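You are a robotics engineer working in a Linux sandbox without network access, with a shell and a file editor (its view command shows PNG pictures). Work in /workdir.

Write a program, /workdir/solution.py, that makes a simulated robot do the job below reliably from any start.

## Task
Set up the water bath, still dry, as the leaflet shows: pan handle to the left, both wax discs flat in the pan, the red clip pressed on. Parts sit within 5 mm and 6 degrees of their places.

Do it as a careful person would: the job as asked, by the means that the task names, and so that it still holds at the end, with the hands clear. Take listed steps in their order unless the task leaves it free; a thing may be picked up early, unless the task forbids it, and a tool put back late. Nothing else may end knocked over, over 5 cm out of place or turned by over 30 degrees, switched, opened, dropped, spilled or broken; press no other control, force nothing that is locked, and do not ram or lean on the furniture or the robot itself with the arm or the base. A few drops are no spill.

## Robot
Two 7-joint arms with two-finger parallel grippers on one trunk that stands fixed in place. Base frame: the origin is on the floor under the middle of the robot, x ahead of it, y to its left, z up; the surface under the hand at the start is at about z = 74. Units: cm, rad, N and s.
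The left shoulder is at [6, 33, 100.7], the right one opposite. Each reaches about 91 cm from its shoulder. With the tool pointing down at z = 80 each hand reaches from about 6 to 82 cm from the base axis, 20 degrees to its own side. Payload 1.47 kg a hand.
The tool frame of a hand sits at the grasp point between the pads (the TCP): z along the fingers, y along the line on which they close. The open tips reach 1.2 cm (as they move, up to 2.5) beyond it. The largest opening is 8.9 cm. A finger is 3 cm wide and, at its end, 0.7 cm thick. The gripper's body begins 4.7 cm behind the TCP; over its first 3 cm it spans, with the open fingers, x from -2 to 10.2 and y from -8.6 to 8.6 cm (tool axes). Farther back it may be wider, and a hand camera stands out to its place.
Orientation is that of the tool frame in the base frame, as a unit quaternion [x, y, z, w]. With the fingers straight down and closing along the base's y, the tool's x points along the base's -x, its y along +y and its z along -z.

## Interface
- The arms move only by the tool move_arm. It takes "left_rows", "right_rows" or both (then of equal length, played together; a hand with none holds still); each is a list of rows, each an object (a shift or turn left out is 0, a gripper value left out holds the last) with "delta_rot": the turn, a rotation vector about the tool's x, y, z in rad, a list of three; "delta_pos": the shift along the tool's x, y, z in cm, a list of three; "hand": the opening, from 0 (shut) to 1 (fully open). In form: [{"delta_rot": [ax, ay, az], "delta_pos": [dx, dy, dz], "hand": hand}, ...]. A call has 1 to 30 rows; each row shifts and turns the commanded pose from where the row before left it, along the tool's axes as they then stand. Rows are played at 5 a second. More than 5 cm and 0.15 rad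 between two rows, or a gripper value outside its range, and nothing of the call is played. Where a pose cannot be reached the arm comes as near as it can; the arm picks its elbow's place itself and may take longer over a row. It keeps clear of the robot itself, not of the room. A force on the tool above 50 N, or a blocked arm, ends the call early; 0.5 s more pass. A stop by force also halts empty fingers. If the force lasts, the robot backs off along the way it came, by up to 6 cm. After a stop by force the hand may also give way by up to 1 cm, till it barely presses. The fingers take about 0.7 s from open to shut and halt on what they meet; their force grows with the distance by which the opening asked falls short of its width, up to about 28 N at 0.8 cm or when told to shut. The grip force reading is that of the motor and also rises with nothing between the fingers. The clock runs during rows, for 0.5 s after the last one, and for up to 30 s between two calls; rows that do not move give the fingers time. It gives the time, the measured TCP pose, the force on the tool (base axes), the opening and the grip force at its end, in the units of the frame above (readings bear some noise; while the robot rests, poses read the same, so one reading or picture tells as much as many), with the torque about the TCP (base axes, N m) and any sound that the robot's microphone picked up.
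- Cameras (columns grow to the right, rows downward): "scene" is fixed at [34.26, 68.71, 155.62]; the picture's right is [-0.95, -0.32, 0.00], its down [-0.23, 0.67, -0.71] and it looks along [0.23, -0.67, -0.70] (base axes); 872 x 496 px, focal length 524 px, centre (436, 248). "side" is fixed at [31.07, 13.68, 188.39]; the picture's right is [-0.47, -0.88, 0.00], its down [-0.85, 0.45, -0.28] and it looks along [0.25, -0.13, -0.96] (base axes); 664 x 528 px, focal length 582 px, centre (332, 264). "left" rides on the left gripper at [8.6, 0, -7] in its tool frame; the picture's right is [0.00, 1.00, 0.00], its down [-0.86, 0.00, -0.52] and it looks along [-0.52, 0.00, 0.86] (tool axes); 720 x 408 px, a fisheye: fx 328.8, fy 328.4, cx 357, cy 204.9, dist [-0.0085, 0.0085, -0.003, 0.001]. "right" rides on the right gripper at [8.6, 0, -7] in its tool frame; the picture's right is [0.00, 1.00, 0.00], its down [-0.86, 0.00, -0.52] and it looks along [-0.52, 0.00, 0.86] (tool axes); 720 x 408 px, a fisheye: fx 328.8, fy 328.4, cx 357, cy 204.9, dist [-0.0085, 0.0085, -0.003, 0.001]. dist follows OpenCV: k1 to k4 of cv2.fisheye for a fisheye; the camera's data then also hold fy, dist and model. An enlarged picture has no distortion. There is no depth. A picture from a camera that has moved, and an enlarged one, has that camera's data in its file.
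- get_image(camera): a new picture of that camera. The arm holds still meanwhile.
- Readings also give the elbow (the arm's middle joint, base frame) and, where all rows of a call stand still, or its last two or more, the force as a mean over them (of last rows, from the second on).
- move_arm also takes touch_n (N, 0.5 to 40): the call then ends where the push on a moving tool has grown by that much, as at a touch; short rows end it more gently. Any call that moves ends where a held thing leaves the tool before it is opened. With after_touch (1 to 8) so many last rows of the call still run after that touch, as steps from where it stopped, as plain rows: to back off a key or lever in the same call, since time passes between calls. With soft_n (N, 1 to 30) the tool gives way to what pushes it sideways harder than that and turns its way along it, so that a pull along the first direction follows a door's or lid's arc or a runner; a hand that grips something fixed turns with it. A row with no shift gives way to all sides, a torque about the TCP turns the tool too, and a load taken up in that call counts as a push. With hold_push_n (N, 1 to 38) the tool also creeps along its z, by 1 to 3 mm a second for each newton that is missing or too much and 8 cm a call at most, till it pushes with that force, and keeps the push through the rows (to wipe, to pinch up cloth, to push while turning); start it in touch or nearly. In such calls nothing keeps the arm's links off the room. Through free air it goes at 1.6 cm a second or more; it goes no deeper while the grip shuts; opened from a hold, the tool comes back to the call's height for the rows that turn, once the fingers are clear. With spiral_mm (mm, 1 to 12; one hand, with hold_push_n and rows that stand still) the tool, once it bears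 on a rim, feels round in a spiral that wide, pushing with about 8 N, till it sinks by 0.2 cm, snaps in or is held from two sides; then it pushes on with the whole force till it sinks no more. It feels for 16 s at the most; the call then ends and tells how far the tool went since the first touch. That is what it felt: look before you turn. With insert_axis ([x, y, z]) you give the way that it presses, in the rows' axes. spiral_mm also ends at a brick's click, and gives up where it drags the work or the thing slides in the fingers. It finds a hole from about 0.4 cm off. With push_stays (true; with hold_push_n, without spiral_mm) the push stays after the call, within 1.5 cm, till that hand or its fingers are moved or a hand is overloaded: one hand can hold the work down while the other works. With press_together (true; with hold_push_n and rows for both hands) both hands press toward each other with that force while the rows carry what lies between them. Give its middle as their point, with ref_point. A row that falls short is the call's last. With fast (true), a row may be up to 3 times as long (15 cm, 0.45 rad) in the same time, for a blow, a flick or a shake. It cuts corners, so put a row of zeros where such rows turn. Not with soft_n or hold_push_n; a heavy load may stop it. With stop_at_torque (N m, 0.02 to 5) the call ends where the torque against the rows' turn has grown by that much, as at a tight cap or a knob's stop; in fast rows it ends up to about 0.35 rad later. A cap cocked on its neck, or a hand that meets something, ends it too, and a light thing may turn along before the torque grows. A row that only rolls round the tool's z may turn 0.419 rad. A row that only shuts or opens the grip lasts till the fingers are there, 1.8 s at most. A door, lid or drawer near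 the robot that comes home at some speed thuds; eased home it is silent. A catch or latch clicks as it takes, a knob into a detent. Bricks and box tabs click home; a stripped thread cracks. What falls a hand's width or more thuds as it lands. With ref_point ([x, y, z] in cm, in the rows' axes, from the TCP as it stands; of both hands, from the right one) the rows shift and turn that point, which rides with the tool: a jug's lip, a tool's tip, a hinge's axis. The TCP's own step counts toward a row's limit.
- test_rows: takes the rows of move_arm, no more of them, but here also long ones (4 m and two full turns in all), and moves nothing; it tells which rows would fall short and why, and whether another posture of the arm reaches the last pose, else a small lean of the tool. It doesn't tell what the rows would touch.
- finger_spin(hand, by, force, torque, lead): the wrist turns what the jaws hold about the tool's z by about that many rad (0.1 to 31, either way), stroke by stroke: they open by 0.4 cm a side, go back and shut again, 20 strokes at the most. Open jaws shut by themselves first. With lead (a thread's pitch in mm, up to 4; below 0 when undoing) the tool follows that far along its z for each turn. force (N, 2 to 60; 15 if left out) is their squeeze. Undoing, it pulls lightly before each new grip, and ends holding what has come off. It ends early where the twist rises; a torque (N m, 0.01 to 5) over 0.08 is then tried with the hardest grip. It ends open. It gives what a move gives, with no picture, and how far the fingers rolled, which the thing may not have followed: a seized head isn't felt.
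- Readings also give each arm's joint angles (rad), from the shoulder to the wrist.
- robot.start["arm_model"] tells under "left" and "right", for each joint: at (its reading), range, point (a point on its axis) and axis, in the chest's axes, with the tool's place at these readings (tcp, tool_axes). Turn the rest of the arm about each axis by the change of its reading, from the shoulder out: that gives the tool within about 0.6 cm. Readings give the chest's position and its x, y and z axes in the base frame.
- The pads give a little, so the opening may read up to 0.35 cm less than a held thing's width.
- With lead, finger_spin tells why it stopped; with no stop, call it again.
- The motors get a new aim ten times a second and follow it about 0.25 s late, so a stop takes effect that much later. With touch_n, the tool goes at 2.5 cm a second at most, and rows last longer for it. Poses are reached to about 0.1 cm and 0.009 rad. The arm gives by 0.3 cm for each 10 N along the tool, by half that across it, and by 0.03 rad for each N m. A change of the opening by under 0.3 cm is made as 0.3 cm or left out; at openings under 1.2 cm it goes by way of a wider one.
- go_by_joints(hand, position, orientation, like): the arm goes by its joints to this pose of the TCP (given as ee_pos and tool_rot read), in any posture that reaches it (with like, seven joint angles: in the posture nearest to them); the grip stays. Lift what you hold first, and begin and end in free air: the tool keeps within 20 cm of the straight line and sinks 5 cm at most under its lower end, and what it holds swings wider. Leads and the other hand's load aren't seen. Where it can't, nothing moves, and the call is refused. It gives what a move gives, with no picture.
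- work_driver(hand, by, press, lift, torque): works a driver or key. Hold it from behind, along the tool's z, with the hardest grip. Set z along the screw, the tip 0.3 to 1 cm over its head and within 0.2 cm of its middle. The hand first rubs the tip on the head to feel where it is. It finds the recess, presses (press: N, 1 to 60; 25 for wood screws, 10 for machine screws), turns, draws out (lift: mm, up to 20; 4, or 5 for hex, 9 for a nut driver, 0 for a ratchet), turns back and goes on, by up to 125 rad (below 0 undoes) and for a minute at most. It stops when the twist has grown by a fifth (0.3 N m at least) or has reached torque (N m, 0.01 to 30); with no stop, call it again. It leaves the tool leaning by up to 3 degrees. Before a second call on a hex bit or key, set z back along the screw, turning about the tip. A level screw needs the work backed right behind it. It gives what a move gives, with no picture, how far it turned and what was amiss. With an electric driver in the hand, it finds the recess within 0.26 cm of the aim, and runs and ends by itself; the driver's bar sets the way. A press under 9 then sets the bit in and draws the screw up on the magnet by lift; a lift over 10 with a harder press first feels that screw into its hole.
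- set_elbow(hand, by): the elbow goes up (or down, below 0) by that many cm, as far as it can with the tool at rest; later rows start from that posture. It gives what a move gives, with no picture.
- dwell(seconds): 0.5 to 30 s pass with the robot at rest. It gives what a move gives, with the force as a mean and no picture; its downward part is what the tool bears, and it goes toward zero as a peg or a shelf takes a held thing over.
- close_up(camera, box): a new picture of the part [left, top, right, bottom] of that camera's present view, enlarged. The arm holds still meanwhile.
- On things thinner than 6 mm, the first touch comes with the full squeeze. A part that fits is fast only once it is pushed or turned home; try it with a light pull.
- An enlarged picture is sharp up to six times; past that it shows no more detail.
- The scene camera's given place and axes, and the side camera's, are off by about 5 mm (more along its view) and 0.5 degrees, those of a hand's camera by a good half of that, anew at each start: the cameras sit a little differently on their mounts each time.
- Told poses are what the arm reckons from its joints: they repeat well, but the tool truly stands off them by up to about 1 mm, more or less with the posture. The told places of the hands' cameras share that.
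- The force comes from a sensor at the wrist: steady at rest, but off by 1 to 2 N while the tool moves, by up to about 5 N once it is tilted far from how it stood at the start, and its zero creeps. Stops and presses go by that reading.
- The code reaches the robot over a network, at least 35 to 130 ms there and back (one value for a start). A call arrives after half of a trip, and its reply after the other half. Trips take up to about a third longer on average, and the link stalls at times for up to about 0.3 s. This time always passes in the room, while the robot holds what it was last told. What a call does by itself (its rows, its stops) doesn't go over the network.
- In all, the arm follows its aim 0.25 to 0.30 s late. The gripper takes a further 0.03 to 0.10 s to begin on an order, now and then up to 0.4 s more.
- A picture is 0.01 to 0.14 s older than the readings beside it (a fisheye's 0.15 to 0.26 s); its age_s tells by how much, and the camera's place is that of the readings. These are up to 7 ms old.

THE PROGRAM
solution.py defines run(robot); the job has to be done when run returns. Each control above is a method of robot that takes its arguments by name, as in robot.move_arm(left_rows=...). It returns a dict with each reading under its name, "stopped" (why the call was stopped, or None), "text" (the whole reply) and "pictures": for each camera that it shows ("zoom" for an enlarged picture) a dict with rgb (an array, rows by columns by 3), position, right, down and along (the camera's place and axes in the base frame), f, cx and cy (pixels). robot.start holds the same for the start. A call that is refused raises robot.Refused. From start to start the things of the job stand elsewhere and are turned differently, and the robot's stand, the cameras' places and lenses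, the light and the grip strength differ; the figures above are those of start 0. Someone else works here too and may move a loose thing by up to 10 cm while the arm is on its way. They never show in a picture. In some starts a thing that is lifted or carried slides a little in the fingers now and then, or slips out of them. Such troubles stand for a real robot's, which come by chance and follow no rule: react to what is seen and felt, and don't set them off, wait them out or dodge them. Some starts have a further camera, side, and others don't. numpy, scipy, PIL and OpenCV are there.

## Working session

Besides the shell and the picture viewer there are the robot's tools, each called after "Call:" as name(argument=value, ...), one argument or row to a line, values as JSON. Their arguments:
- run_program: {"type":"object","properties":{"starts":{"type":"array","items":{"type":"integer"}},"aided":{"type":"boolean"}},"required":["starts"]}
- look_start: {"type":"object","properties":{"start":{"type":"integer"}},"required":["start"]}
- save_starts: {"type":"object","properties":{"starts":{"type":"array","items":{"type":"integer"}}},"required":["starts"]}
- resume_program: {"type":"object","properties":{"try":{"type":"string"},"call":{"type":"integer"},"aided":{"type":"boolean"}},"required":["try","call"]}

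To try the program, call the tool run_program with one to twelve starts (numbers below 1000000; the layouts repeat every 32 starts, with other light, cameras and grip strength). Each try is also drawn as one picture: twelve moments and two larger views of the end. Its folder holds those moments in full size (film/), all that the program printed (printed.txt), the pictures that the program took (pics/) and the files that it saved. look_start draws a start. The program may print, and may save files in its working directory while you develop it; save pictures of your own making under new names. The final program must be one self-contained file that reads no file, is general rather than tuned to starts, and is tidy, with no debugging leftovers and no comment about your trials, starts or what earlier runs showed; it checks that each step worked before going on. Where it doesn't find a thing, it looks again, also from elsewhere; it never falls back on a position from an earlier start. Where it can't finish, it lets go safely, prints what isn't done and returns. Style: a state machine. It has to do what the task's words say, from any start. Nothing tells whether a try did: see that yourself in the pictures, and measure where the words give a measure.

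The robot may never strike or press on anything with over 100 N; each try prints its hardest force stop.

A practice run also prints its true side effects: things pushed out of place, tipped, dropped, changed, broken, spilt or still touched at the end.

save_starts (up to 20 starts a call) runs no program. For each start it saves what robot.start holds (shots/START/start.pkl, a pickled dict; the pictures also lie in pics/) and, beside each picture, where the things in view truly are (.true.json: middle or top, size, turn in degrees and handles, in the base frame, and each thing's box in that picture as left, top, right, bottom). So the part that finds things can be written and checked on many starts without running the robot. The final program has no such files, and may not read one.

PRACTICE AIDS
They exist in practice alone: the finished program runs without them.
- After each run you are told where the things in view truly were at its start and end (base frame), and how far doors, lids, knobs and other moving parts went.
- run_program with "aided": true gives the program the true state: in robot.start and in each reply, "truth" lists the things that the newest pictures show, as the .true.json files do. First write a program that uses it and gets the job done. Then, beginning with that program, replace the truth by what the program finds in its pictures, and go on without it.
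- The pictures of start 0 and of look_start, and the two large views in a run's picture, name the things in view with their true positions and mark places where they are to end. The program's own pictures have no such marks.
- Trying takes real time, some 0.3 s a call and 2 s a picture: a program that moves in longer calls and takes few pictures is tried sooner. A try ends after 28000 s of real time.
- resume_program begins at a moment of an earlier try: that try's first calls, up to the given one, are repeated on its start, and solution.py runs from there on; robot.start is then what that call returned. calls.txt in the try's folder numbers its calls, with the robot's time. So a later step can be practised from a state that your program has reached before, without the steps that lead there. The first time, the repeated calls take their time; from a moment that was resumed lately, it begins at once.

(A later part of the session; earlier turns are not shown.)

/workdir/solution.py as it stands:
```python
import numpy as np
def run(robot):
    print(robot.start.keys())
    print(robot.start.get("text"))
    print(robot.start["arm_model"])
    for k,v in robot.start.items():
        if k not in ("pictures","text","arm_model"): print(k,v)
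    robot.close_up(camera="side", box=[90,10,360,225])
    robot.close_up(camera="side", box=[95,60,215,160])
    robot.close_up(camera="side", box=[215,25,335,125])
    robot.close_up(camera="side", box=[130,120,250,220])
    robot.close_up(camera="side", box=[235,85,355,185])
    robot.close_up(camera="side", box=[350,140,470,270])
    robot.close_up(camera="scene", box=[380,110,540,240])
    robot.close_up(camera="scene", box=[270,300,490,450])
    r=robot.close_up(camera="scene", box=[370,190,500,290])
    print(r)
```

```bash
cd /workdir; ls shots/1 shots/1/pics; cat shots/1/pics/000_scene.true.json | head -c 1500; echo; python3 - <<'EOF'
import pickle, json, glob, numpy as np, cv2
ims=[]
for s in range(12):
    d=pickle.load(open(f'shots/{s}/start.pkl','rb'))
    print('---',s,list(d['pictures']), d['left_ee_pos'], d['right_ee_pos'], d['chest position'], d['chest axes'][0])
    for c,p in d['pictures'].items():
        print('   ',c,p['rgb'].shape,p['position'],p['along'],p['f'])
    T={}
    for f in glob.glob(f'shots/{s}/pics/*.true.json'):
        j=json.load(open(f))
        if isinstance(j,dict): j=j.get('things',j)
        for t in j:
            T[(t['name'],tuple(t['centre']))]=t
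    for k,t in sorted(T.items()):
        print('      ',t['name'],t['centre'],t['size'],t['yaw'],t['tilt'],t['foot_top_z'],t.get('handles',''))
EOF
```

```text
shots/1:
pics
start.pkl

shots/1/pics:
000_left.json
000_left.png
000_left.true.json
000_right.json
000_right.png
000_right.true.json
000_scene.json
000_scene.png
000_scene.true.json
000_side.json
000_side.png
000_side.true.json
{"time_s": 0.0, "things": [{"name": "enamel pot", "centre": [73.2, 42.2, 78.3], "size": [14.5, 17.6, 6.0], "yaw": 148.0, "tilt": 0, "foot_top_z": [75.3, 81.3], "box": [357, 143, 400, 203]}, {"name": "trivet", "centre": [51.7, 42.1, 76.1], "size": [10.4, 11.6, 1.6], "yaw": 29.0, "tilt": 0, "foot_top_z": [75.3, 76.9], "box": [226, 196, 284, 236]}, {"name": "steam collar", "centre": [73.2, -27.1, 76.7], "size": [15.2, 15.2, 2.9], "yaw": -65.0, "tilt": 7, "foot_top_z": [74.2, 79.2], "box": [540, 362, 651, 455]}, {"name": "melting pan", "centre": [52.5, -17.2, 80.4], "size": [19.3, 9.0, 10.2], "yaw": -90.0, "tilt": 0, "foot_top_z": [75.3, 85.5], "handles": [[52.5, -12.0, 83.1]], "box": [387, 334, 486, 474]}, {"name": "wax disc", "centre": [55.7, 24.9, 76.1], "size": [5.2, 5.2, 1.6], "yaw": -4.0, "tilt": 0, "foot_top_z": [75.3, 76.9], "box": [306, 239, 334, 263]}, {"name": "wax disc", "centre": [63.0, 22.5, 76.1], "size": [5.2, 5.2, 1.6], "yaw": -90.0, "tilt": 0, "foot_top_z": [75.3, 76.9], "box": [361, 233, 379, 255]}, {"name": "dial thermometer", "centre": [74.0, 17.9, 77.2], "size": [3.8, 3.8, 8.8], "yaw": -12.0, "tilt": 90, "foot_top_z": [75.3, 79.1], "box": [421, 221, 448, 255]}, {"name": "thermometer clip", "centre": [74.7, -9.8, 76.4], "size": [3.3, 2.4, 2.2], "yaw": 177.0, "tilt": 0, "foot_top_z": [75.3, 77.5], "box": [513, 315, 537, 339]}, {"name": "wax warmer", "centre": [62.4, 8.0,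 78.2], "size": [15.0, 16.2, 5.8], "yaw": -90.0, "tilt": 0, "foot_top_z": [75.3, 81.1], "bo
--- 0 ['scene', 'right', 'left', 'side'] [38.17, 8.67, 110.93] [44.2, -21.25, 110.39] [-0.0, 0.01, 100.7] [1.0, -0.0002, 0.0]
    scene (496, 872, 3) [ 34.26  68.71 155.62] [ 0.2284 -0.6742 -0.7023] 524.2
    right (408, 720, 3) [ 35.53 -21.29 117.47] [ 0.5172 -0.     -0.8559] 328.8
    left (408, 720, 3) [ 29.52   8.62 118.  ] [ 5.180e-01  7.000e-04 -8.554e-01] 328.8
    side (528, 664, 3) [ 31.07  13.68 188.39] [ 0.2458 -0.1315 -0.9604] 582.5
       dial thermometer [54.1, -20.8, 77.2] [3.8, 3.8, 8.8] 48.0 90 [75.3, 79.1] 
       enamel pot [67.9, 28.0, 78.3] [14.5, 17.6, 6.0] 167.0 0 [75.3, 81.3] 
       melting pan [53.5, -40.2, 80.4] [19.3, 9.0, 10.2] -83.0 0 [75.3, 85.5] [[52.9, -35.1, 83.1]]
       steam collar [71.1, -41.2, 76.7] [15.2, 15.2, 2.9] -77.0 0 [75.3, 78.2] 
       thermometer clip [62.6, -22.7, 76.4] [3.3, 2.4, 2.2] -18.0 0 [75.3, 77.5] 
       trivet [50.5, 28.6, 76.1] [10.4, 11.6, 1.6] 93.0 0 [75.3, 76.9] 
       wax disc [49.2, 10.5, 76.1] [5.2, 5.2, 1.6] -114.0 0 [75.3, 76.9] 
       wax disc [62.2, 10.4, 76.1] [5.2, 5.2, 1.6] 8.0 0 [75.3, 76.9] 
       wax warmer [62.4, -7.0, 78.2] [15.0, 16.2, 5.8] -90.0 0 [75.3, 81.1] 
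       yellow work board [62.0, -7.0, 76.9] [76.0, 32.0, 5.8] -90.0 0 [74.0, 79.8] 
--- 1 ['scene', 'right', 'left', 'side'] [44.28, 34.48, 104.89] [45.9, -5.96, 102.28] [-0.01, -0.01, 100.7] [1.0, -0.0002, 0.0]
    scene (496, 872, 3) [ 22.2  -67.52 148.44] [ 0.419   0.6909 -0.5891] 673.3
    right (408, 720, 3) [ 37.29  -6.01 109.38] [ 0.5172 -0.0012 -0.8559] 328.8
    left (408, 720, 3) [ 35.66  34.45 111.97] [ 0.5169 -0.0018 -0.856 ] 328.8
    side (528, 664, 3) [ 30.01 -17.72 186.54] [ 0.3322  0.2164 -0.9181] 656.9
       dial thermometer [74.0, 17.9, 77.2] [3.8, 3.8, 8.8] -12.0 90 [75.3, 79.1] 
       enamel pot [73.2, 42.2, 78.3] [14.5, 17.6, 6.0] 148.0 0 [75.3, 81.3] 
       melting pan [52.5, -17.2, 80.4] [19.3, 9.0, 10.2] -90.0 0 [75.3, 85.5] [[52.5, -12.0, 83.1]]
       steam collar [73.2, -27.1, 76.7] [15.2, 15.2, 2.9] -65.0 7 [74.2, 79.2] 
       thermometer clip [74.7, -9.8, 76.4] [3.3, 2.4, 2.2] 177.0 0 [75.3, 77.5] 
       trivet [51.7, 42.1, 76.1] [10.4, 11.6, 1.6] 29.0 0 [75.3, 76.9] 
       wax disc [55.7, 24.9, 76.1] [5.2, 5.2, 1.6] -4.0 0 [75.3, 76.9] 
       wax disc [63.0, 22.5, 76.1] [5.2, 5.2, 1.6] -90.0 0 [75.3, 76.9] 
       wax warmer [62.4, 8.0, 78.2] [15.0, 16.2, 5.8] -90.0 0 [75.3, 81.1] 
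       yellow work board [62.0, 8.0, 76.9] [76.0, 32.0, 5.8] -90.0 0 [74.0, 79.8] 
--- 2 ['scene', 'right', 'left', 'side'] [38.96, 24.93, 106.65] [44.39, -13.09, 104.13] [0.01, 0.0, 100.69] [1.0, -0.0002, 0.0]
    scene (496, 872, 3) [ 34.08  69.33 169.12] [ 0.2312 -0.5432 -0.8071] 493.4
    right (408, 720, 3) [ 35.7  -13.1  111.24] [ 5.166e-01 -2.000e-04 -8.563e-01] 328.8
    left (408, 720, 3) [ 30.29  24.88 113.67] [ 5.183e-01  3.000e-04 -8.552e-01] 328.8
    side (528, 664, 3) [ 40.11 -21.09 188.18] [ 0.2595  0.2376 -0.936 ] 639.1
       dial thermometer [74.5, 27.0, 77.2] [3.8, 3.8, 8.8] 53.0 90 [75.3, 79.1] 
       enamel pot [73.2, 41.7, 78.3] [14.5, 17.6, 6.0] 170.0 0 [75.3, 81.3] 
       melting pan [55.0, -22.5, 80.4] [19.3, 9.0, 10.2] 7.0 0 [75.3, 85.5] [[49.9, -23.2, 83.1]]
       steam collar [77.2, -25.5, 76.7] [15.2, 15.2, 2.9] -151.0 0 [75.3, 78.2] 
       thermometer clip [65.2, -5.2, 76.4] [3.3, 2.4, 2.2] 17.0 0 [75.3, 77.5] 
       trivet [54.0, 41.3, 76.1] [10.4, 11.6, 1.6] -140.0 0 [75.3, 76.9] 
       wax disc [51.3, 9.8, 76.1] [5.2, 5.2, 1.6] -71.0 0 [75.3, 76.9] 
       wax disc [59.9, 22.9, 76.1] [5.2, 5.2, 1.6] 3.0 0 [75.3, 76.9] 
       wax warmer [67.4, 8.0, 78.2] [15.0, 16.2, 5.8] -90.0 0 [75.3, 81.1] 
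       yellow work board [67.0, 8.0, 76.9] [76.0, 32.0, 5.8] -90.0 0 [74.0, 79.8] 
--- 3 ['scene', 'right', 'left', 'side'] [41.0, 21.39, 107.01] [36.87, -13.16, 111.33] [0.01, 0.01, 100.71] [1.0, -0.0002, 0.0]
    scene (496, 872, 3) [ 16.3  -70.77 140.52] [ 0.4518  0.7079 -0.5429] 650.1
    right (408, 720, 3) [ 28.22 -13.12 118.4 ] [ 5.177e-01 -7.000e-04 -8.555e-01] 328.8
    left (408, 720, 3) [ 32.37  21.46 114.1 ] [ 0.5164 -0.0031 -0.8564] 328.8
    side (528, 664, 3) [  4.67   6.76 215.39] [ 0.3753 -0.013  -0.9268] 725.3
       dial thermometer [48.8, 0.2, 77.2] [3.8, 3.8, 8.8] 91.0 90 [75.3, 79.1] 
       enamel pot [75.9, 37.0, 78.3] [14.5, 17.6, 6.0] -147.0 0 [75.3, 81.3] 
       melting pan [49.4, -25.5, 80.4] [19.3, 9.0, 10.2] 17.0 0 [75.3, 85.5] [[44.4, -27.0, 83.1]]
       steam collar [69.2, -33.6, 76.7] [15.2, 15.2, 2.9] -180.0 0 [75.3, 78.2] 
       thermometer clip [54.8, -7.9, 76.4] [3.3, 2.4, 2.2] 7.0 0 [75.3, 77.5] 
       trivet [50.0, 41.1, 76.1] [10.4, 11.6, 1.6] 138.0 0 [75.3, 76.9] 
       wax disc [52.3, 16.8, 76.1] [5.2, 5.2, 1.6] -63.0 0 [75.3, 76.9] 
       wax disc [72.1, 16.9, 76.1] [5.2, 5.2, 1.6] -61.0 0 [75.3, 76.9] 
       wax warmer [62.4, 3.0, 78.2] [15.0, 16.2, 5.8] -90.0 0 [75.3, 81.1] 
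       yellow work board [62.0, 3.0, 76.9] [76.0, 32.0, 5.8] -90.0 0 [74.0, 79.8] 
--- 4 ['scene', 'right', 'left', 'side'] [45.95, 27.22, 103.45] [36.05, -15.02, 112.34] [-0.03, 0.02, 100.7] [1.0, 0.0, 0.0]
    scene (496, 872, 3) [ 20.06 -77.14 144.86] [ 0.3782  0.7425 -0.5529] 681.4
    right (408, 720, 3) [ 27.54 -15.07 119.46] [ 0.516   0.0018 -0.8566] 328.8
    left (408, 720, 3) [ 37.37  27.23 110.52] [ 0.5182  0.0018 -0.8553] 328.8
    side (528, 664, 3) [ 30.65 -10.24 191.94] [ 0.2707  0.1151 -0.9558] 655.3
       dial thermometer [76.9, -1.3, 77.2] [3.8, 3.8, 8.8] 168.0 90 [75.3, 79.1] 
       enamel pot [69.5, 31.5, 78.3] [14.5, 17.6, 6.0] 0.0 0 [75.3, 81.3] 
       melting pan [52.5, -22.1, 80.4] [19.3, 9.0, 10.2] -90.0 0 [75.3, 85.5] [[52.5, -17.0, 83.1]]
       steam collar [70.8, -30.4, 76.7] [15.2, 15.2, 2.9] -38.0 0 [75.3, 78.2] 
       thermometer clip [60.4, -11.2, 76.4] [3.3, 2.4, 2.2] -66.0 0 [75.3, 77.5] 
       trivet [53.1, 41.1, 76.1] [10.4, 11.6, 1.6] -146.0 10 [73.9, 78.3] 
       wax disc [45.6, 20.1, 76.0] [5.2, 5.2, 1.6] -88.0 32 [73.9, 78.1] 
       wax disc [65.5, 16.7, 76.1] [5.2, 5.2, 1.6] 35.0 0 [75.3, 76.9] 
       wax warmer [62.4, 3.0, 78.2] [15.0, 16.2, 5.8] -90.0 0 [75.3, 81.1] 
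       yellow work board [62.0, 3.0, 76.9] [76.0, 32.0, 5.8] -90.0 0 [74.0, 79.8] 
--- 5 ['scene', 'right', 'left', 'side'] [37.87, 26.66, 112.43] [37.44, -11.58, 110.02] [0.01, 0.02, 100.68] [1.0, -0.0002, 0.0]
    scene (496, 872, 3) [   3.26 -119.56  203.77] [ 0.3464  0.6803 -0.6459] 681.4
    right (408, 720, 3) [ 28.89 -11.59 117.15] [ 0.5169 -0.002  -0.856 ] 328.8
    left (408, 720, 3) [ 29.26  26.63 119.5 ] [ 0.5179 -0.0011 -0.8555] 328.8
    side (528, 664, 3) [ 33.33   4.71 190.65] [ 0.2107 -0.0077 -0.9775] 645.4
       dial thermometer [63.5, 16.6, 77.2] [3.8, 3.8, 8.8] 155.0 90 [75.3, 79.1] 
       enamel pot [74.2, 39.9, 78.3] [14.5, 17.6, 6.0] 16.0 0 [75.3, 81.3] 
       melting pan [52.5, -22.2, 80.4] [19.3, 9.0, 10.2] -90.0 0 [75.3, 85.5] [[52.5, -17.0, 83.1]]
       steam collar [69.0, -30.9, 76.7] [15.2, 15.2, 2.9] -111.0 0 [75.3, 78.2] 
       thermometer clip [54.8, -9.2, 76.4] [3.3, 2.4, 2.2] -159.0 0 [75.3, 77.5] 
       trivet [46.6, 29.1, 76.1] [10.4, 11.6, 1.6] -133.0 0 [75.3, 76.9] 
       wax disc [51.3, 15.3, 76.1] [5.2, 5.2, 1.6] -179.0 0 [75.3, 76.9] 
       wax disc [72.2, 16.8, 76.1] [5.2, 5.2, 1.6] -158.0 0 [75.3, 76.9] 
       wax warmer [62.4, 3.0, 78.2] [15.0, 16.2, 5.8] -90.0 0 [75.3, 81.1] 
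--- 6 ['scene', 'right', 'left', 'side'] [38.52, 30.65, 108.24] [38.78, -5.38, 107.96] [0.02, 0.01, 100.68] [1.0, -0.0002, 0.0]
    scene (496, 872, 3) [ 53.66  96.17 144.22] [ 0.0604 -0.7639 -0.6424] 513.9
    right (408, 720, 3) [ 30.11  -5.38 115.05] [ 0.5173  0.0014 -0.8558] 328.8
    left (408, 720, 3) [ 29.86  30.64 115.29] [ 0.5183  0.0033 -0.8552] 328.8
    side (528, 664, 3) [ 36.69  19.13 188.32] [ 0.2116 -0.0419 -0.9764] 646.9
       dial thermometer [70.6, 1.0, 77.2] [3.8, 3.8, 8.8] -117.0 90 [75.3, 79.1] 
       enamel pot [79.1, 47.3, 78.3] [14.5, 17.6, 6.0] 92.0 0 [75.3, 81.3] 
       melting pan [55.4, -20.7, 80.4] [19.3, 9.0, 10.2] 77.0 0 [75.3, 85.5] [[54.2, -25.7, 83.1]]
       steam collar [73.3, -19.9, 76.7] [15.2, 15.2, 2.9] 69.0 0 [75.3, 78.2] 
       thermometer clip [62.8, 0.1, 76.4] [3.3, 2.4, 2.2] 152.0 0 [75.3, 77.5] 
       trivet [58.0, 51.2, 76.1] [10.4, 11.6, 1.6] 125.0 0 [75.3, 76.9] 
       wax disc [54.0, 19.2, 76.1] [5.2, 5.2, 1.6] 93.0 0 [75.3, 76.9] 
       wax disc [74.5, 25.4, 76.1] [5.2, 5.2, 1.6] -129.0 0 [75.3, 76.9] 
--- 7 ['scene', 'right', 'left', 'side'] [36.33, 14.57, 110.86] [42.09, -19.32, 106.92] [-0.01, 0.0, 100.71] [1.0, -0.0002, 0.0]
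    scene (496, 872, 3) [ 11.77  67.81 151.99] [ 0.4581 -0.5778 -0.6754] 596.6
    right (408, 720, 3) [ 33.47 -19.24 114.  ] [ 0.5189 -0.0015 -0.8549] 328.8
    left (408, 720, 3) [ 27.73  14.59 117.93] [ 0.5165 -0.0013 -0.8563] 328.8
    side (528, 664, 3) [ 37.67 -13.88 190.4 ] [ 0.2061  0.1025 -0.9732] 657.3
       dial thermometer [54.5, 13.3, 77.2] [3.8, 3.8, 8.8] -84.0 90 [75.3, 79.1] 
       enamel pot [72.2, 32.0, 78.3] [14.5, 17.6, 6.0] -43.0 0 [75.3, 81.3] 
       melting pan [50.4, -32.2, 80.4] [19.3, 9.0, 10.2] -92.0 0 [75.3, 85.5] [[50.5, -27.0, 83.1]]
       steam collar [68.4, -35.4, 76.7] [15.2, 15.2, 2.9] -10.0 0 [75.3, 78.2] 
       thermometer clip [62.0, -14.5, 76.4] [3.3, 2.4, 2.2] 88.0 0 [75.3, 77.5] 
       trivet [48.2, 29.5, 76.1] [10.4, 11.6, 1.6] -40.0 0 [75.3, 76.9] 
       wax disc [45.1, 6.5, 75.8] [5.2, 5.2, 1.6] 38.0 25 [73.5, 78.0] 
       wax disc [63.0, 12.5, 76.1] [5.2, 5.2, 1.6] -90.0 0 [75.3, 76.9] 
       wax warmer [62.4, -2.0, 78.2] [15.0, 16.2, 5.8] -90.0 0 [75.3, 81.1] 
       yellow work board [62.0, -2.0, 76.9] [76.0, 32.0, 5.8] -90.0 0 [74.0, 79.8] 
--- 8 ['scene', 'right', 'left', 'side'] [45.45, 19.66, 107.24] [36.59, -13.99, 108.34] [0.01, 0.0, 100.69] [1.0, -0.0002, 0.0]
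    scene (496, 872, 3) [ 29.45  84.54 139.3 ] [ 0.2699 -0.7504 -0.6033] 526.2
    right (408, 720, 3) [ 27.9  -13.92 115.45] [ 5.168e-01 -1.000e-04 -8.561e-01] 328.8
    left (408, 720, 3) [ 36.79  19.7  114.33] [ 5.171e-01 -1.000e-04 -8.559e-01] 328.8
    side (528, 664, 3) [ 36.94  -7.6  184.38] [ 0.2106  0.1022 -0.9722] 605.3
       dial thermometer [49.6, -7.7, 77.2] [3.8, 3.8, 8.8] 105.0 90 [75.3, 79.1] 
       enamel pot [71.5, 37.6, 78.3] [14.5, 17.6, 6.0] 65.0 0 [75.3, 81.3] 
       melting pan [52.5, -22.2, 80.4] [19.3, 9.0, 10.2] -90.0 0 [75.3, 85.5] [[52.5, -17.0, 83.1]]
       steam collar [69.0, -25.5, 76.7] [15.2, 15.2, 2.9] -90.0 0 [75.3, 78.2] 
       thermometer clip [77.4, -9.0, 76.4] [3.3, 2.4, 2.2] 92.0 0 [75.3, 77.5] 
       trivet [49.2, 40.6, 76.1] [10.4, 11.6, 1.6] 27.0 12 [74.0, 78.1] 
       wax disc [56.4, 18.1, 76.1] [5.2, 5.2, 1.6] -5.0 0 [75.3, 76.9] 
       wax disc [68.9, 15.9, 76.1] [5.2, 5.2, 1.6] -173.0 0 [75.3, 76.9] 
       wax warmer [62.4, 3.0, 78.2] [15.0, 16.2, 5.8] -90.0 0 [75.3, 81.1] 
       yellow work board [62.0, 3.0, 76.9] [76.0, 32.0, 5.8] -90.0 0 [74.0, 79.8] 
--- 9 ['scene', 'right', 'left', 'side'] [41.47, 20.63, 102.51] [37.28, -11.77, 108.96] [0.01, -0.0, 100.69] [1.0, -0.0002, 0.0]
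    scene (496, 872, 3) [ 35.26 -60.33 163.56] [ 0.252   0.6226 -0.7408] 592.4
    right (408, 720, 3) [ 28.63 -11.72 116.08] [ 0.5155  0.0015 -0.8569] 328.8
    left (408, 720, 3) [ 32.82  20.66 109.57] [ 5.178e-01  2.000e-04 -8.555e-01] 328.8
    side (528, 664, 3) [ 17.88   7.24 184.26] [ 0.369  -0.0246 -0.9291] 725.3
       dial thermometer [48.7, -2.5, 77.2] [3.8, 3.8, 8.8] 123.0 90 [75.3, 79.1] 
       enamel pot [71.9, 36.7, 78.3] [14.5, 17.6, 6.0] 48.0 0 [75.3, 81.3] 
       melting pan [52.3, -18.1, 80.4] [19.3, 9.0, 10.2] 114.0 0 [75.3, 85.5] [[54.4, -22.8, 83.1]]
       steam collar [72.0, -30.2, 76.7] [15.2, 15.2, 2.9] -179.0 0 [75.3, 78.2] 
       thermometer clip [64.5, -10.6, 76.9] [3.3, 2.4, 2.2] -90.0 1 [75.7, 78.0] 
       trivet [49.2, 20.9, 76.1] [10.4, 11.6, 1.6] 119.0 0 [75.3, 76.9] 
       wax disc [62.3, 18.0, 76.1] [5.2, 5.2, 1.6] -110.0 0 [75.3, 76.9] 
       wax disc [72.5, 19.6, 76.1] [5.2, 5.2, 1.6] -72.0 0 [75.3, 76.9] 
       wax warmer [62.4, 3.0, 78.2] [15.0, 16.2, 5.8] -90.0 0 [75.3, 81.1] 
       yellow work board [62.0, 3.0, 76.9] [76.0, 32.0, 5.8] -90.0 0 [74.0, 79.8] 
--- 10 ['scene', 'right', 'left', 'side'] [43.44, 15.99, 104.47] [44.62, -12.29, 105.54] [-0.01, 0.0, 100.7] [1.0, -0.0002, 0.0]
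    scene (496, 872, 3) [   8.51 -105.07  164.22] [ 0.4031  0.7008 -0.5885] 681.4
    right (408, 720, 3) [ 36.05 -12.24 112.65] [ 0.517  -0.0028 -0.8559] 328.8
    left (408, 720, 3) [ 34.86  16.02 111.57] [ 0.5168 -0.0019 -0.8561] 328.8
    side (528, 664, 3) [ 76.98 -21.76 187.89] [-0.1535  0.1726 -0.973 ] 481.0
       dial thermometer [51.4, -9.7, 77.2] [3.8, 3.8, 8.8] 23.0 90 [75.3, 79.1] 
       enamel pot [67.5, 37.5, 78.3] [14.5, 17.6, 6.0] -14.0 0 [75.3, 81.3] 
       melting pan [54.6, -41.6, 77.6] [19.3, 9.0, 10.2] 94.0 33 [68.1, 87.1] [[55.0, -47.4, 77.0]]
       steam collar [72.1, -32.7, 76.7] [15.2, 15.2, 2.9] 131.0 0 [75.3, 78.2] 
       thermometer clip [61.3, -8.9, 76.4] [3.3, 2.4, 2.2] -88.0 0 [75.3, 77.5] 
       trivet [49.3, 37.4, 76.1] [10.4, 11.6, 1.6] 42.0 0 [75.3, 76.9] 
       wax disc [51.6, 18.2, 76.1] [5.2, 5.2, 1.6] 100.0 0 [75.3, 76.9] 
       wax disc [67.2, 18.2, 76.1] [5.2, 5.2, 1.6] 160.0 0 [75.3, 76.9] 
       wax warmer [62.4, 3.0, 78.2] [15.0, 16.2, 5.8] -90.0 0 [75.3, 81.1] 
       yellow work board [62.0, 3.0, 76.9] [76.0, 32.0, 5.8] -90.0 0 [74.0, 79.8] 
--- 11 ['scene', 'right', 'left', 'side'] [41.38, 20.68, 109.06] [41.9, -19.71, 104.63] [0.0, -0.03, 100.7] [1.0, -0.0002, 0.0]
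    scene (496, 872, 3) [ 23.31  70.32 146.28] [ 0.3622 -0.6884 -0.6284] 608.0
    right (408, 720, 3) [ 33.27 -19.74 111.72] [ 0.519  -0.0011 -0.8547] 328.8
    left (408, 720, 3) [ 32.76  20.65 116.15] [ 0.5176 -0.0011 -0.8556] 328.8
    side (528, 664, 3) [ 39.44   6.39 185.9 ] [ 0.1736 -0.003  -0.9848] 560.2
       dial thermometer [74.8, -2.0, 77.2] [3.8, 3.8, 8.8] -142.0 90 [75.3, 79.1] 
       enamel pot [71.1, 35.4, 78.3] [14.5, 17.6, 6.0] -90.0 0 [75.3, 81.3] 
       melting pan [51.3, -32.7, 80.4] [19.3, 9.0, 10.2] -49.0 0 [75.3, 85.5] [[47.9, -28.8, 83.1]]
       steam collar [72.3, -28.4, 76.7] [15.2, 15.2, 2.9] -176.0 0 [75.3, 78.2] 
       thermometer clip [64.6, -9.1, 76.4] [3.3, 2.4, 2.2] 179.0 0 [75.3, 77.5] 
       trivet [49.2, 24.1, 76.1] [10.4, 11.6, 1.6] -84.0 0 [75.3, 76.9] 
       wax disc [48.8, 8.3, 76.1] [5.2, 5.2, 1.6] 102.0 0 [75.3, 76.9] 
       wax disc [63.0, 17.5, 76.1] [5.2, 5.2, 1.6] -90.0 0 [75.3, 76.9] 
       wax warmer [62.4, 3.0, 78.2] [15.0, 16.2, 5.8] -90.0 0 [75.3, 81.1] 
       yellow work board [62.0, 3.0, 76.9] [76.0, 32.0, 5.8] -90.0 0 [74.0, 79.8] 
```

```bash
cd /workdir; mkdir -p tmp; python3 - <<'EOF'
import pickle, numpy as np, cv2
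for name,cam,sz in (('scene','scene',(654,372)),('side','side',(531,422))):
  for part in range(2):
    ims=[]
    for s in range(6*part,6*part+6):
        d=pickle.load(open(f'shots/{s}/start.pkl','rb'))
        im=cv2.resize(d['pictures'][cam]['rgb'],sz,interpolation=cv2.INTER_AREA)[:,:,::-1].copy()
        cv2.putText(im,str(s),(5,25),0,0.9,(0,0,255),2)
        ims.append(im)
    cv2.imwrite(f'tmp/m_{name}{part}.png',np.vstack([np.hstack(ims[0:3]),np.hstack(ims[3:6])]))
EOF
```

```text
(no output)
```

View /workdir/tmp/m_scene0.png

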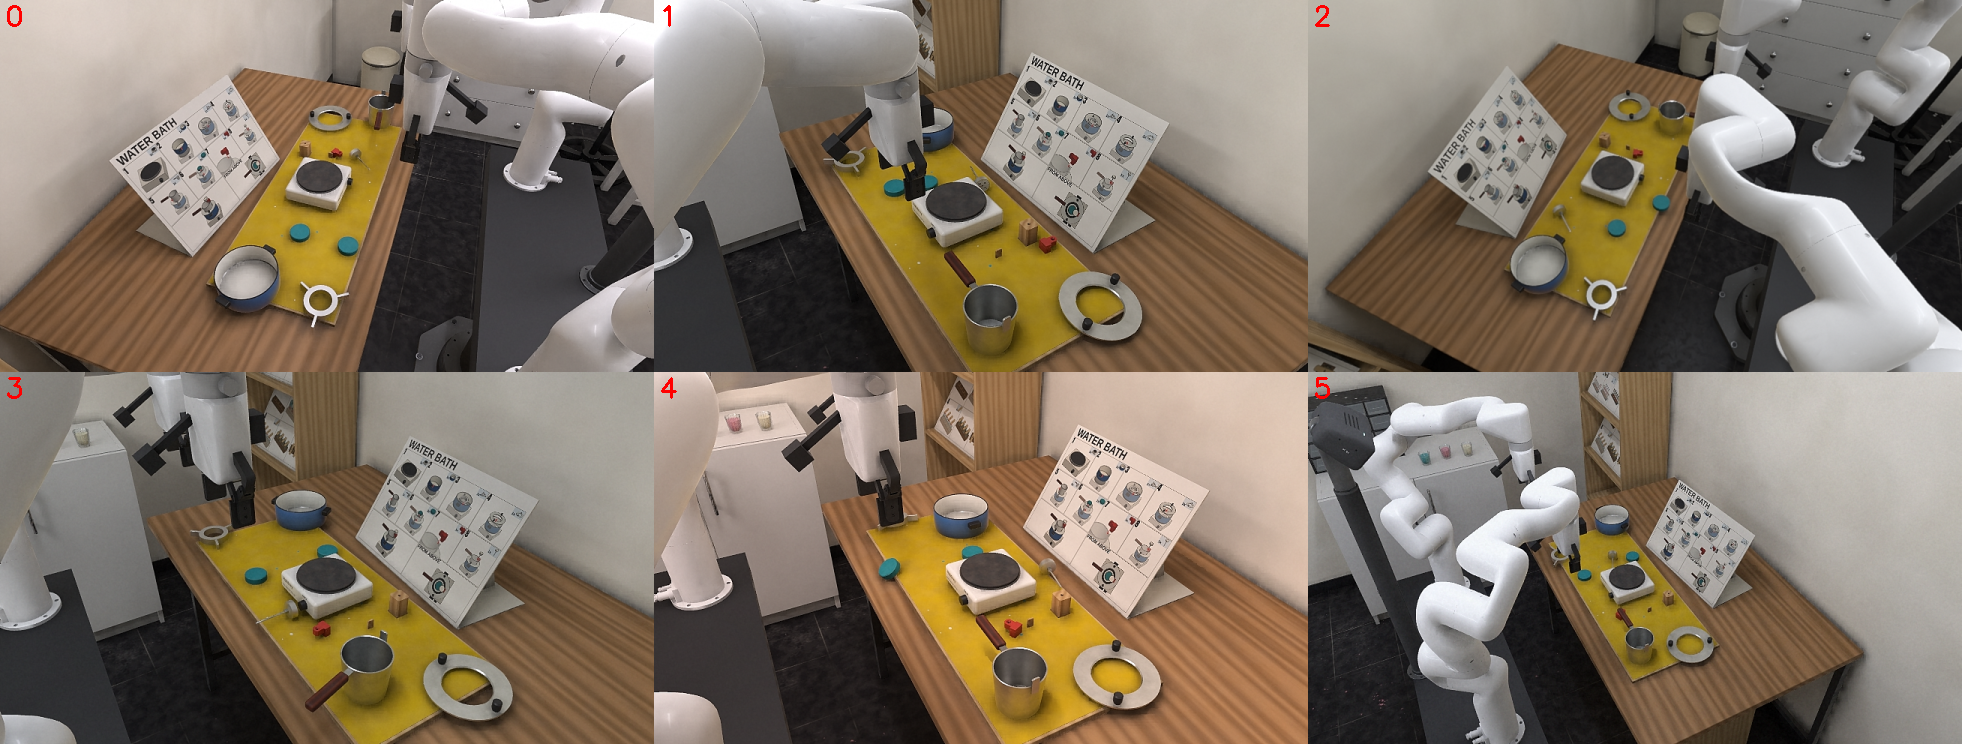

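View /workdir/tmp/m_scene1.png

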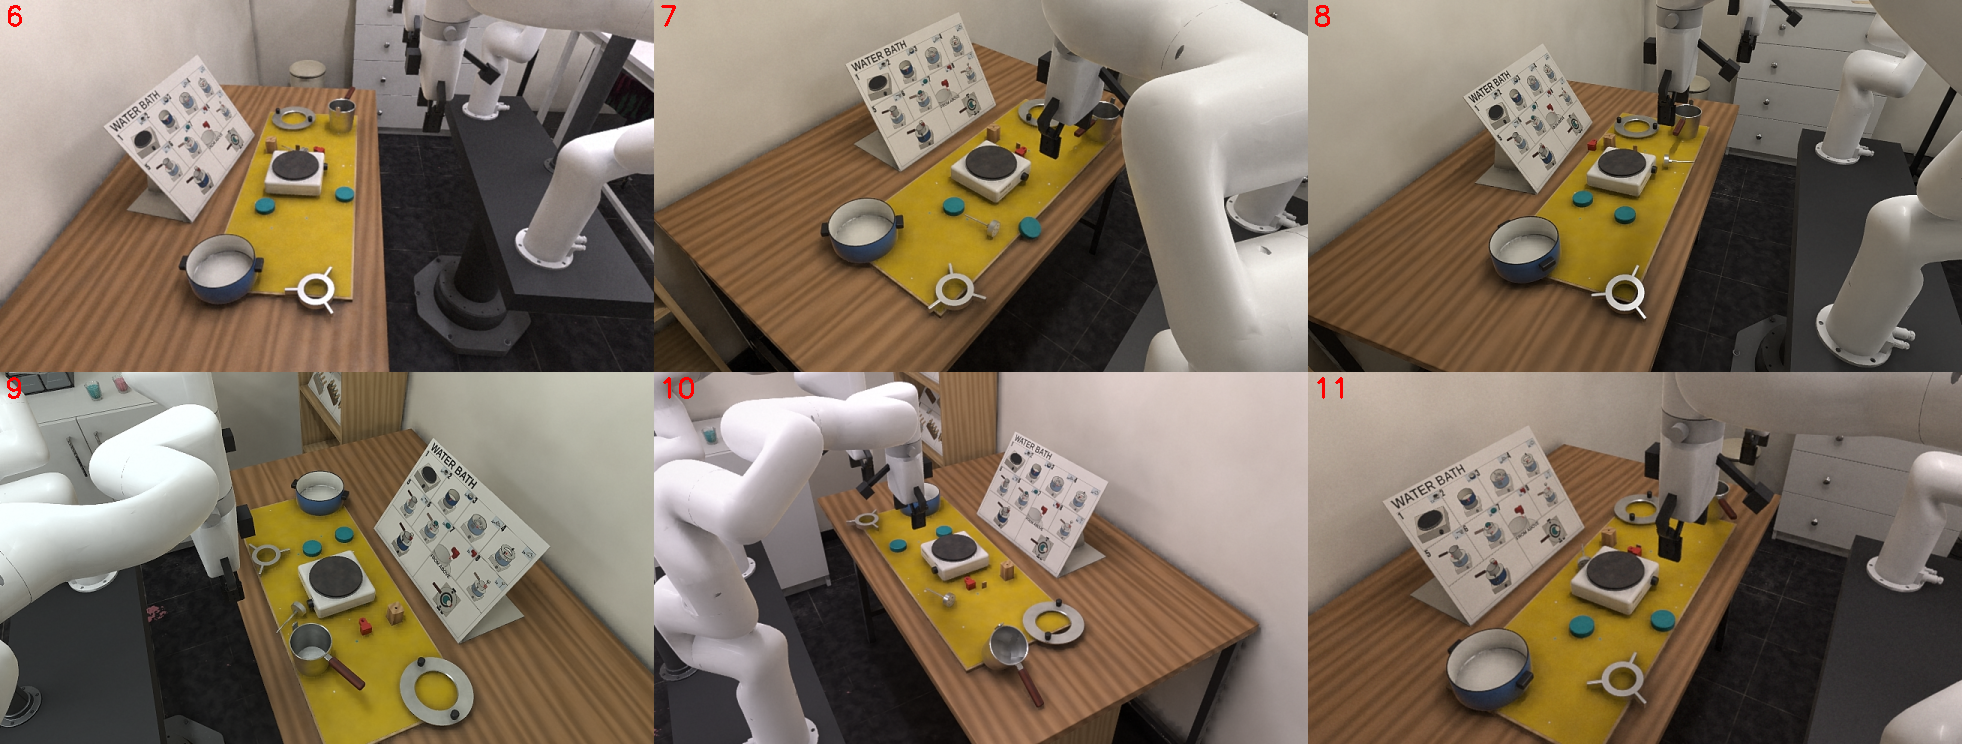

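```bash
cd /workdir; mkdir -p dev; cat > dev/base.py <<'EOF'
import numpy as np, pickle, time
from scipy.spatial.transform import Rotation as Rot
DOWN=np.diag([-1.,1,-1])
def Rz(a): return Rot.from_euler('z',a,degrees=True).as_matrix()
def Ry(a): return Rot.from_euler('y',a,degrees=True).as_matrix()
def Rx(a): return Rot.from_euler('x',a,degrees=True).as_matrix()
class B:
    def __init__(s,robot):
        s.r=robot; s.last=dict(robot.start); s.log=[]
    def upd(s,r):
        s.last.update({k:v for k,v in r.items() if k!='pictures'}); return r
    def pose(s,h): return np.array(s.last[h+'_ee_pos']),Rot.from_quat(s.last[h+'_tool_rot']).as_matrix()
    def rows(s,h,p,R,step=3.,rstep=.12,hand=None,start=None):
        p0,R0=start or s.pose(h)
        rv=Rot.from_matrix(R0.T@R).as_rotvec(); p=np.array(p,float)
        n=int(max(1,np.ceil(np.linalg.norm(p-p0)/step),np.ceil(np.linalg.norm(rv)/rstep)))
        out=[];Rc=R0
        for i in range(n):
            row={'delta_pos':(Rc.T@((p-p0)/n)).tolist(),'delta_rot':(rv/n).tolist()}
            if hand is not None: row['hand']=hand
            out.append(row); Rc=Rc@Rot.from_rotvec(rv/n).as_matrix()
        return out
    def go(s,h,p,R,step=3.,rstep=.12,hand=None,**kw):
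        rows=s.rows(h,p,R,step,rstep,hand)
        for i in range(0,len(rows),30):
            t=time.time()
            r=s.upd(s.r.move_arm(**{h+'_rows':rows[i:i+30]},**kw))
        pp,RR=s.pose(h)
        print('go',h,np.round(p,2),'err',np.round(pp-p,2),round(np.degrees(Rot.from_matrix(RR.T@R).magnitude()),2),'stop',r['stopped'],'F',r[h+'_contact_force'],'q',r[h+'_joint angles'],'t',r['clock'],list(r['pictures']) if 'pictures' in r else None)
        return r
    def grip(s,h,v):
        r=s.upd(s.r.move_arm(**{h+'_rows':[{'hand':v}]}))
        print('grip',h,v,r[h+'_finger_gap'],r[h+'_grip_force'],r[h+'_ee_pos'],r['clock'])
        return r
    def zoom(s,cam,pt,size,tag=''):
        P=s.r.start['pictures'][cam]
        H,W=P['rgb'].shape[:2]
        if cam in('left','right'):
            p,R=s.pose(cam); c=p+R@np.array([8.6,0,-7]); A=R@np.array([[0,1,0],[-.856,0,-.517],[-.517,0,.856]]).T
            v=A.T@(np.array(pt)-c); th=np.arctan2(np.hypot(v[0],v[1]),v[2]); d=v[:2]/max(1e-9,np.hypot(v[0],v[1]))
            u=np.array([P['cx'],P['cy']])+P['f']*th*d; sc=P['f']/np.linalg.norm(v)
        else:
            v=np.array([P['right'],P['down'],P['along']])@(np.array(pt)-P['position'])
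            u=np.array([P['cx'],P['cy']])+P['f']*v[:2]/v[2]; sc=P['f']/v[2]
        hh=size*sc/2; ww=hh*W/H
        box=[int(max(0,u[0]-ww)),int(max(0,u[1]-hh)),int(min(W,u[0]+ww)),int(min(H,u[1]+hh))]
        r=s.r.close_up(camera=cam,box=box)
        z=r['pictures']['zoom']
        print('zoom',len(s.log),tag,cam,box,r['text'],{k:v for k,v in z.items() if k!='rgb'},z['rgb'].shape)
        s.log.append(dict(tag=tag,cam=cam,box=box,pic=z,state={k:v for k,v in s.last.items() if k not in('pictures','text','arm_model')},truth=r.get('truth')))
        return z
    def image(s,cam,tag=''):
        r=s.r.get_image(camera=cam); z=r['pictures'][cam]
        s.log.append(dict(tag=tag,cam=cam,box=None,pic=z,state={k:v for k,v in s.last.items() if k not in('pictures','text','arm_model')},truth=r.get('truth')))
        return z
    def save(s): pickle.dump(s.log,open('log.pkl','wb'))
EOF
cat dev/base.py > solution.py; cat >> solution.py <<'EOF'
def run(robot):
    import os
    print(os.getcwd(), os.listdir('.'))
    b=B(robot)
    r=b.go('right',[45,-25,100],DOWN)
    print(r['text']); print({k:v for k,v in r.items() if k not in('text','pictures','truth')})
    # left gripper in front of the scene camera, closing axis across the view
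    r=b.go('left',[48,18,98],Rz(60)@DOWN)
    r=b.go('left',[48,18,98],Rz(100)@DOWN)
    print(robot.test_rows(left_rows=[{'delta_pos':[-40,0,0]},{'delta_rot':[0,0,2.0]}])['text'])
    print(robot.test_rows(left_rows=[{'delta_rot':[0,0,-2.0]}]))
    print(robot.test_rows(left_rows=[{'delta_rot':[0,0,3.0]}])['text'])
    b.zoom('scene',[48,18,108],36)
    b.zoom('scene',[48,18,101],14)
    b.grip('left',0.6)
    b.zoom('scene',[48,18,101],14)
    b.grip('left',0.0)
    b.zoom('scene',[48,18,101],14)
    b.image('left')
    b.zoom('left',[48,18,97],5)
    b.save()
EOF
```

```text
(no output)
```

Call:
run_program(
  starts=[0],
)

```text
start 0: the program ran to its end; ended at 9 s after 14 calls; force stops 0; side effects: none; picture: runs/003_start0/film.png
truly, at the start (base frame, cm): enamel pot middle [67.9, 28.0, 78.3], turned 167.0 degrees; trivet middle [50.5, 28.6, 76.1], turned 93.0 degrees; steam collar middle [71.1, -41.2, 76.7], turned -77.0 degrees; melting pan middle [53.5, -40.2, 80.4], turned -83.0 degrees; wax disc middle [49.2, 10.5, 76.1], turned -114.0 degrees; wax disc middle [62.2, 10.4, 76.1], turned 8.0 degrees; dial thermometer middle [54.1, -20.8, 77.2], turned 48.0 degrees; thermometer clip middle [62.6, -22.7, 76.4], turned -18.0 degrees; wax warmer middle [62.4, -7.0, 78.2], turned -90.0 degrees; yellow work board middle [62.0, -7.0, 76.9], turned -90.0 degrees
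truly, at the end (base frame, cm): enamel pot middle [67.9, 28.0, 78.3], turned 167.0 degrees; trivet middle [50.5, 28.6, 76.1], turned 93.0 degrees; steam collar middle [71.1, -41.2, 76.7], turned -77.0 degrees; melting pan middle [53.5, -40.2, 80.4], turned -83.0 degrees; wax disc middle [49.2, 10.5, 76.1], turned -114.0 degrees; wax disc middle [62.2, 10.4, 76.1], turned 8.0 degrees; dial thermometer middle [54.1, -20.8, 77.2], turned 48.0 degrees; thermometer clip middle [62.6, -22.7, 76.4], turned -18.0 degrees; wax warmer middle [62.4, -7.0, 78.2], turned -90.0 degrees; yellow work board middle [62.0, -7.0, 76.9], turned -90.0 degrees
r_gap': 8.88, 'right_grip_force': 0.0, 'right_joint angles': [1.604, -0.75, -1.091, 2.168, -0.658, 1.421, -2.372], 'right_elbow': [11.3, -51.11, 123.8], "right joints allow a turn about the tool's z of": [5.934, -1.047], 'chest position': [-0.0, -0.0, 100.7], 'chest axes': [[1.0, 0.0, 0.0], [0.0, 1.0, 0.0001], [0.0, -0.0001, 1.0]]}
go left [48 18 98] err [-0.06  0.02 -0.07] 0.44 stop None F [0.0, 0.1, 0.7] q [0.52, -0.084, -0.173, 2.096, -0.014, 1.134, -1.735] t 3.9 []
go left [48 18 98] err [ 0.04 -0.02  0.01] 0.32 stop None F [-0.2, -0.1, 0.1] q [0.485, -0.089, -0.138, 2.101, -0.014, 1.124, -1.045] t 5.8 []
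every row is in reach
{'stopped': None, 'text': 'every row is in reach', 'every row is in reach': '', 'pictures': {}}
every row is in reach
zoom 0  scene [225, 92, 694, 359] 1.86 times; it has an f, cx and cy of its own {'position': array([ 34.26,  68.71, 155.62]), 'right': array([-0.9471, -0.3208,  0.    ]), 'down': array([-0.2253,  0.6652, -0.7119]), 'along': array([ 0.2284, -0.6742, -0.7023]), 'f': 973.9, 'cx': 392.3, 'cy': 289.8, 'age_s': 0.039} (496, 872, 3)
zoom 1  scene [373, 213, 543, 310] 5.11 times; it has an f, cx and cy of its own {'position': array([ 34.26,  68.71, 155.62]), 'right': array([-0.9471, -0.3208,  0.    ]), 'down': array([-0.2253,  0.6652, -0.7119]), 'along': array([ 0.2284, -0.6742, -0.7023]), 'f': 2680.6, 'cx': 323.5, 'cy': 179.0, 'age_s': 0.039} (496, 872, 3)
grip left 0.6 5.28 0.0 [48.05, 17.95, 98.02] 7.5
zoom 2  scene [373, 213, 543, 310] 5.11 times; it has an f, cx and cy of its own {'position': array([ 34.26,  68.71, 155.62]), 'right': array([-0.9471, -0.3208,  0.    ]), 'down': array([-0.2253,  0.6652, -0.7119]), 'along': array([ 0.2284, -0.6742, -0.7023]), 'f': 2680.6, 'cx': 323.5, 'cy': 179.0, 'age_s': 0.025} (496, 872, 3)
grip left 0.0 0.0 20.4 [48.05, 17.95, 98.02] 8.8
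zoom 3  scene [373, 213, 543, 310] 5.11 times; it has an f, cx and cy of its own {'position': array([ 34.26,  68.71, 155.62]), 'right': array([-0.9471, -0.3208,  0.    ]), 'down': array([-0.2253,  0.6652, -0.7119]), 'along': array([ 0.2284, -0.6742, -0.7023]), 'f': 2680.6, 'cx': 323.5, 'cy': 179.0, 'age_s': 0.031} (496, 872, 3)
zoom 5  left [235, 227, 481, 366] 2.54 times; it has an f, cx and cy of its own {'position': array([ 49.48,   9.42, 105.12]), 'right': array([-0.9854, -0.1703, -0.0037]), 'down': array([-0.1478,  0.844 ,  0.5156]), 'along': array([-0.0847,  0.5086, -0.8568]), 'f': 834.6, 'cx': 356.7, 'cy': 95.5, 'age_s': 0.238} (720, 720, 3)
```

```bash
cd /workdir; head -c 3500 runs/003_start0/printed.txt; ls runs/003_start0 runs/003_start0/pics; cat runs/003_start0/calls.txt; ls runs
```

```text
/workdir/runs/003_start0 ['.link', 'solution.py', 'printed.txt', 'pics']
go right [ 45 -25 100] err [-0.02 -0.04 -0.02] 0.16 stop None F [-0.3, -0.2, -0.2] q [1.604, -0.75, -1.091, 2.168, -0.658, 1.421, -2.372] t 1.5 []
clock: 1.5
left_ee_pos: [38.17, 8.66, 110.93]
left_tool_rot: [0.001, 1.0, 0.001, 0.0]
left_contact_force: [0.1, -0.1, 0.1]
left_wrist_torque: [0.0, 0.01, 0.0]
left_finger_gap: 8.88
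left_grip_force: 0.1
left_joint angles: [0.738, -0.244, -0.075, 1.888, -0.019, 1.497, -2.478]
left_elbow: [4.81, 34.68, 130.38]
right_ee_pos: [44.98, -25.04, 99.98]
right_tool_rot: [0.001, 1.0, 0.0, -0.001]
right_contact_force: [-0.3, -0.2, -0.2]
right_wrist_torque: [0.02, -0.03, 0.0]
right_finger_gap: 8.88
right_grip_force: 0.0
right_joint angles: [1.604, -0.75, -1.091, 2.168, -0.658, 1.421, -2.372]
right_elbow: [11.3, -51.11, 123.8]
right joints allow a turn about the tool's z of: [5.934, -1.047]
chest position: [-0.0, -0.0, 100.7]
chest axes: [[1.0, 0.0, 0.0], [0.0, 1.0, 0.0001], [0.0, -0.0001, 1.0]]
{'stopped': None, 'clock': 1.5, 'left_ee_pos': [38.17, 8.66, 110.93], 'left_tool_rot': [0.001, 1.0, 0.001, 0.0], 'left_contact_force': [0.1, -0.1, 0.1], 'left_wrist_torque': [0.0, 0.01, 0.0], 'left_finger_gap': 8.88, 'left_grip_force': 0.1, 'left_joint angles': [0.738, -0.244, -0.075, 1.888, -0.019, 1.497, -2.478], 'left_elbow': [4.81, 34.68, 130.38], 'right_ee_pos': [44.98, -25.04, 99.98], 'right_tool_rot': [0.001, 1.0, 0.0, -0.001], 'right_contact_force': [-0.3, -0.2, -0.2], 'right_wrist_torque': [0.02, -0.03, 0.0], 'right_finger_gap': 8.88, 'right_grip_force': 0.0, 'right_joint angles': [1.604, -0.75, -1.091, 2.168, -0.658, 1.421, -2.372], 'right_elbow': [11.3, -51.11, 123.8], "right joints allow a turn about the tool's z of": [5.934, -1.047], 'chest position': [-0.0, -0.0, 100.7], 'chest axes': [[1.0, 0.0, 0.0], [0.0, 1.0, 0.0001], [0.0, -0.0001, 1.0]]}
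go left [48 18 98] err [-0.06  0.02 -0.07] 0.44 stop None F [0.0, 0.1, 0.7] q [0.52, -0.084, -0.173, 2.096, -0.014, 1.134, -1.735] t 3.9 []
go left [48 18 98] err [ 0.04 -0.02  0.01] 0.32 stop None F [-0.2, -0.1, 0.1] q [0.485, -0.089, -0.138, 2.101, -0.014, 1.124, -1.045] t 5.8 []
every row is in reach
{'stopped': None, 'text': 'every row is in reach', 'every row is in reach': '', 'pictures': {}}
every row is in reach
zoom 0  scene [225, 92, 694, 359] 1.86 times; it has an f, cx and cy of its own {'position': array([ 34.26,  68.71, 155.62]), 'right': array([-0.9471, -0.3208,  0.    ]), 'down': array([-0.2253,  0.6652, -0.7119]), 'along': array([ 0.2284, -0.6742, -0.7023]), 'f': 973.9, 'cx': 392.3, 'cy': 289.8, 'age_s': 0.039} (496, 872, 3)
zoom 1  scene [373, 213, 543, 310] 5.11 times; it has an f, cx and cy of its own {'position': array([ 34.26,  68.71, 155.62]), 'right': array([-0.9471, -0.3208,  0.    ]), 'down': array([-0.2253,  0.6652, -0.7119]), 'along': array([ 0.2284, -0.6742, -0.7023]), 'f': 2680.6, 'cx': 323.5, 'cy': 179.0, 'age_s': 0.039} (496, 872, 3)
grip left 0.6 5.28 0.0 [48.05, 17.95, 98.02] 7.5
zoom 2  scene [373, 213, 543, 310] 5.11 times; it has an f, cx and cy of its own {'position': array([ 34.26,  68.71, 155.62]), 'right': array([-0.9471, -0.3208,  0.    ]), 'down': array([-0.2253,  0.6652, -0.7119]), 'along': array([ 0.2284, -0.6742, -0.7023]), 'f': 2680.6, 'cx': 323.5, 'cy': 179.0, 'age_s': 0.025} (496, 872, 3)
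grip left 0.0 0.0 20.4 [48.05, 17.95, 98.02] 8.8
zoom 3  scene [373, 213, 543, 310] 5.11 times; it has an f, cx and cy of its own {'position': array([ 34.26, runs/003_start0:
calls.txt
film
film.png
log.pkl
pics
printed.txt
solution.py

runs/003_start0/pics:
000_left.json
000_left.png
000_right.json
000_right.png
000_scene.json
000_scene.png
000_side.json
000_side.png
008_zoom.json
008_zoom.png
009_zoom.json
009_zoom.png
011_zoom.json
011_zoom.png
013_zoom.json
013_zoom.png
014_left.json
014_left.png
015_zoom.json
015_zoom.png
1 1.5 s move_arm
2 3.9 s move_arm
3 5.8 s move_arm
4 5.8 s test_rows
5 5.9 s test_rows
6 6.0 s test_rows
7 6.1 s close_up
8 6.2 s close_up
9 7.5 s move_arm
10 7.6 s close_up
11 8.8 s move_arm
12 8.9 s close_up
13 9.1 s get_image
14 9.2 s close_up
001_start0
003_start0
```

View /workdir/runs/003_start0/pics/008_zoom.png

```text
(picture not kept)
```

View /workdir/runs/003_start0/pics/011_zoom.png

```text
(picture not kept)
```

View /workdir/runs/003_start0/pics/014_left.png

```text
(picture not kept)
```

View /workdir/runs/003_start0/pics/015_zoom.png

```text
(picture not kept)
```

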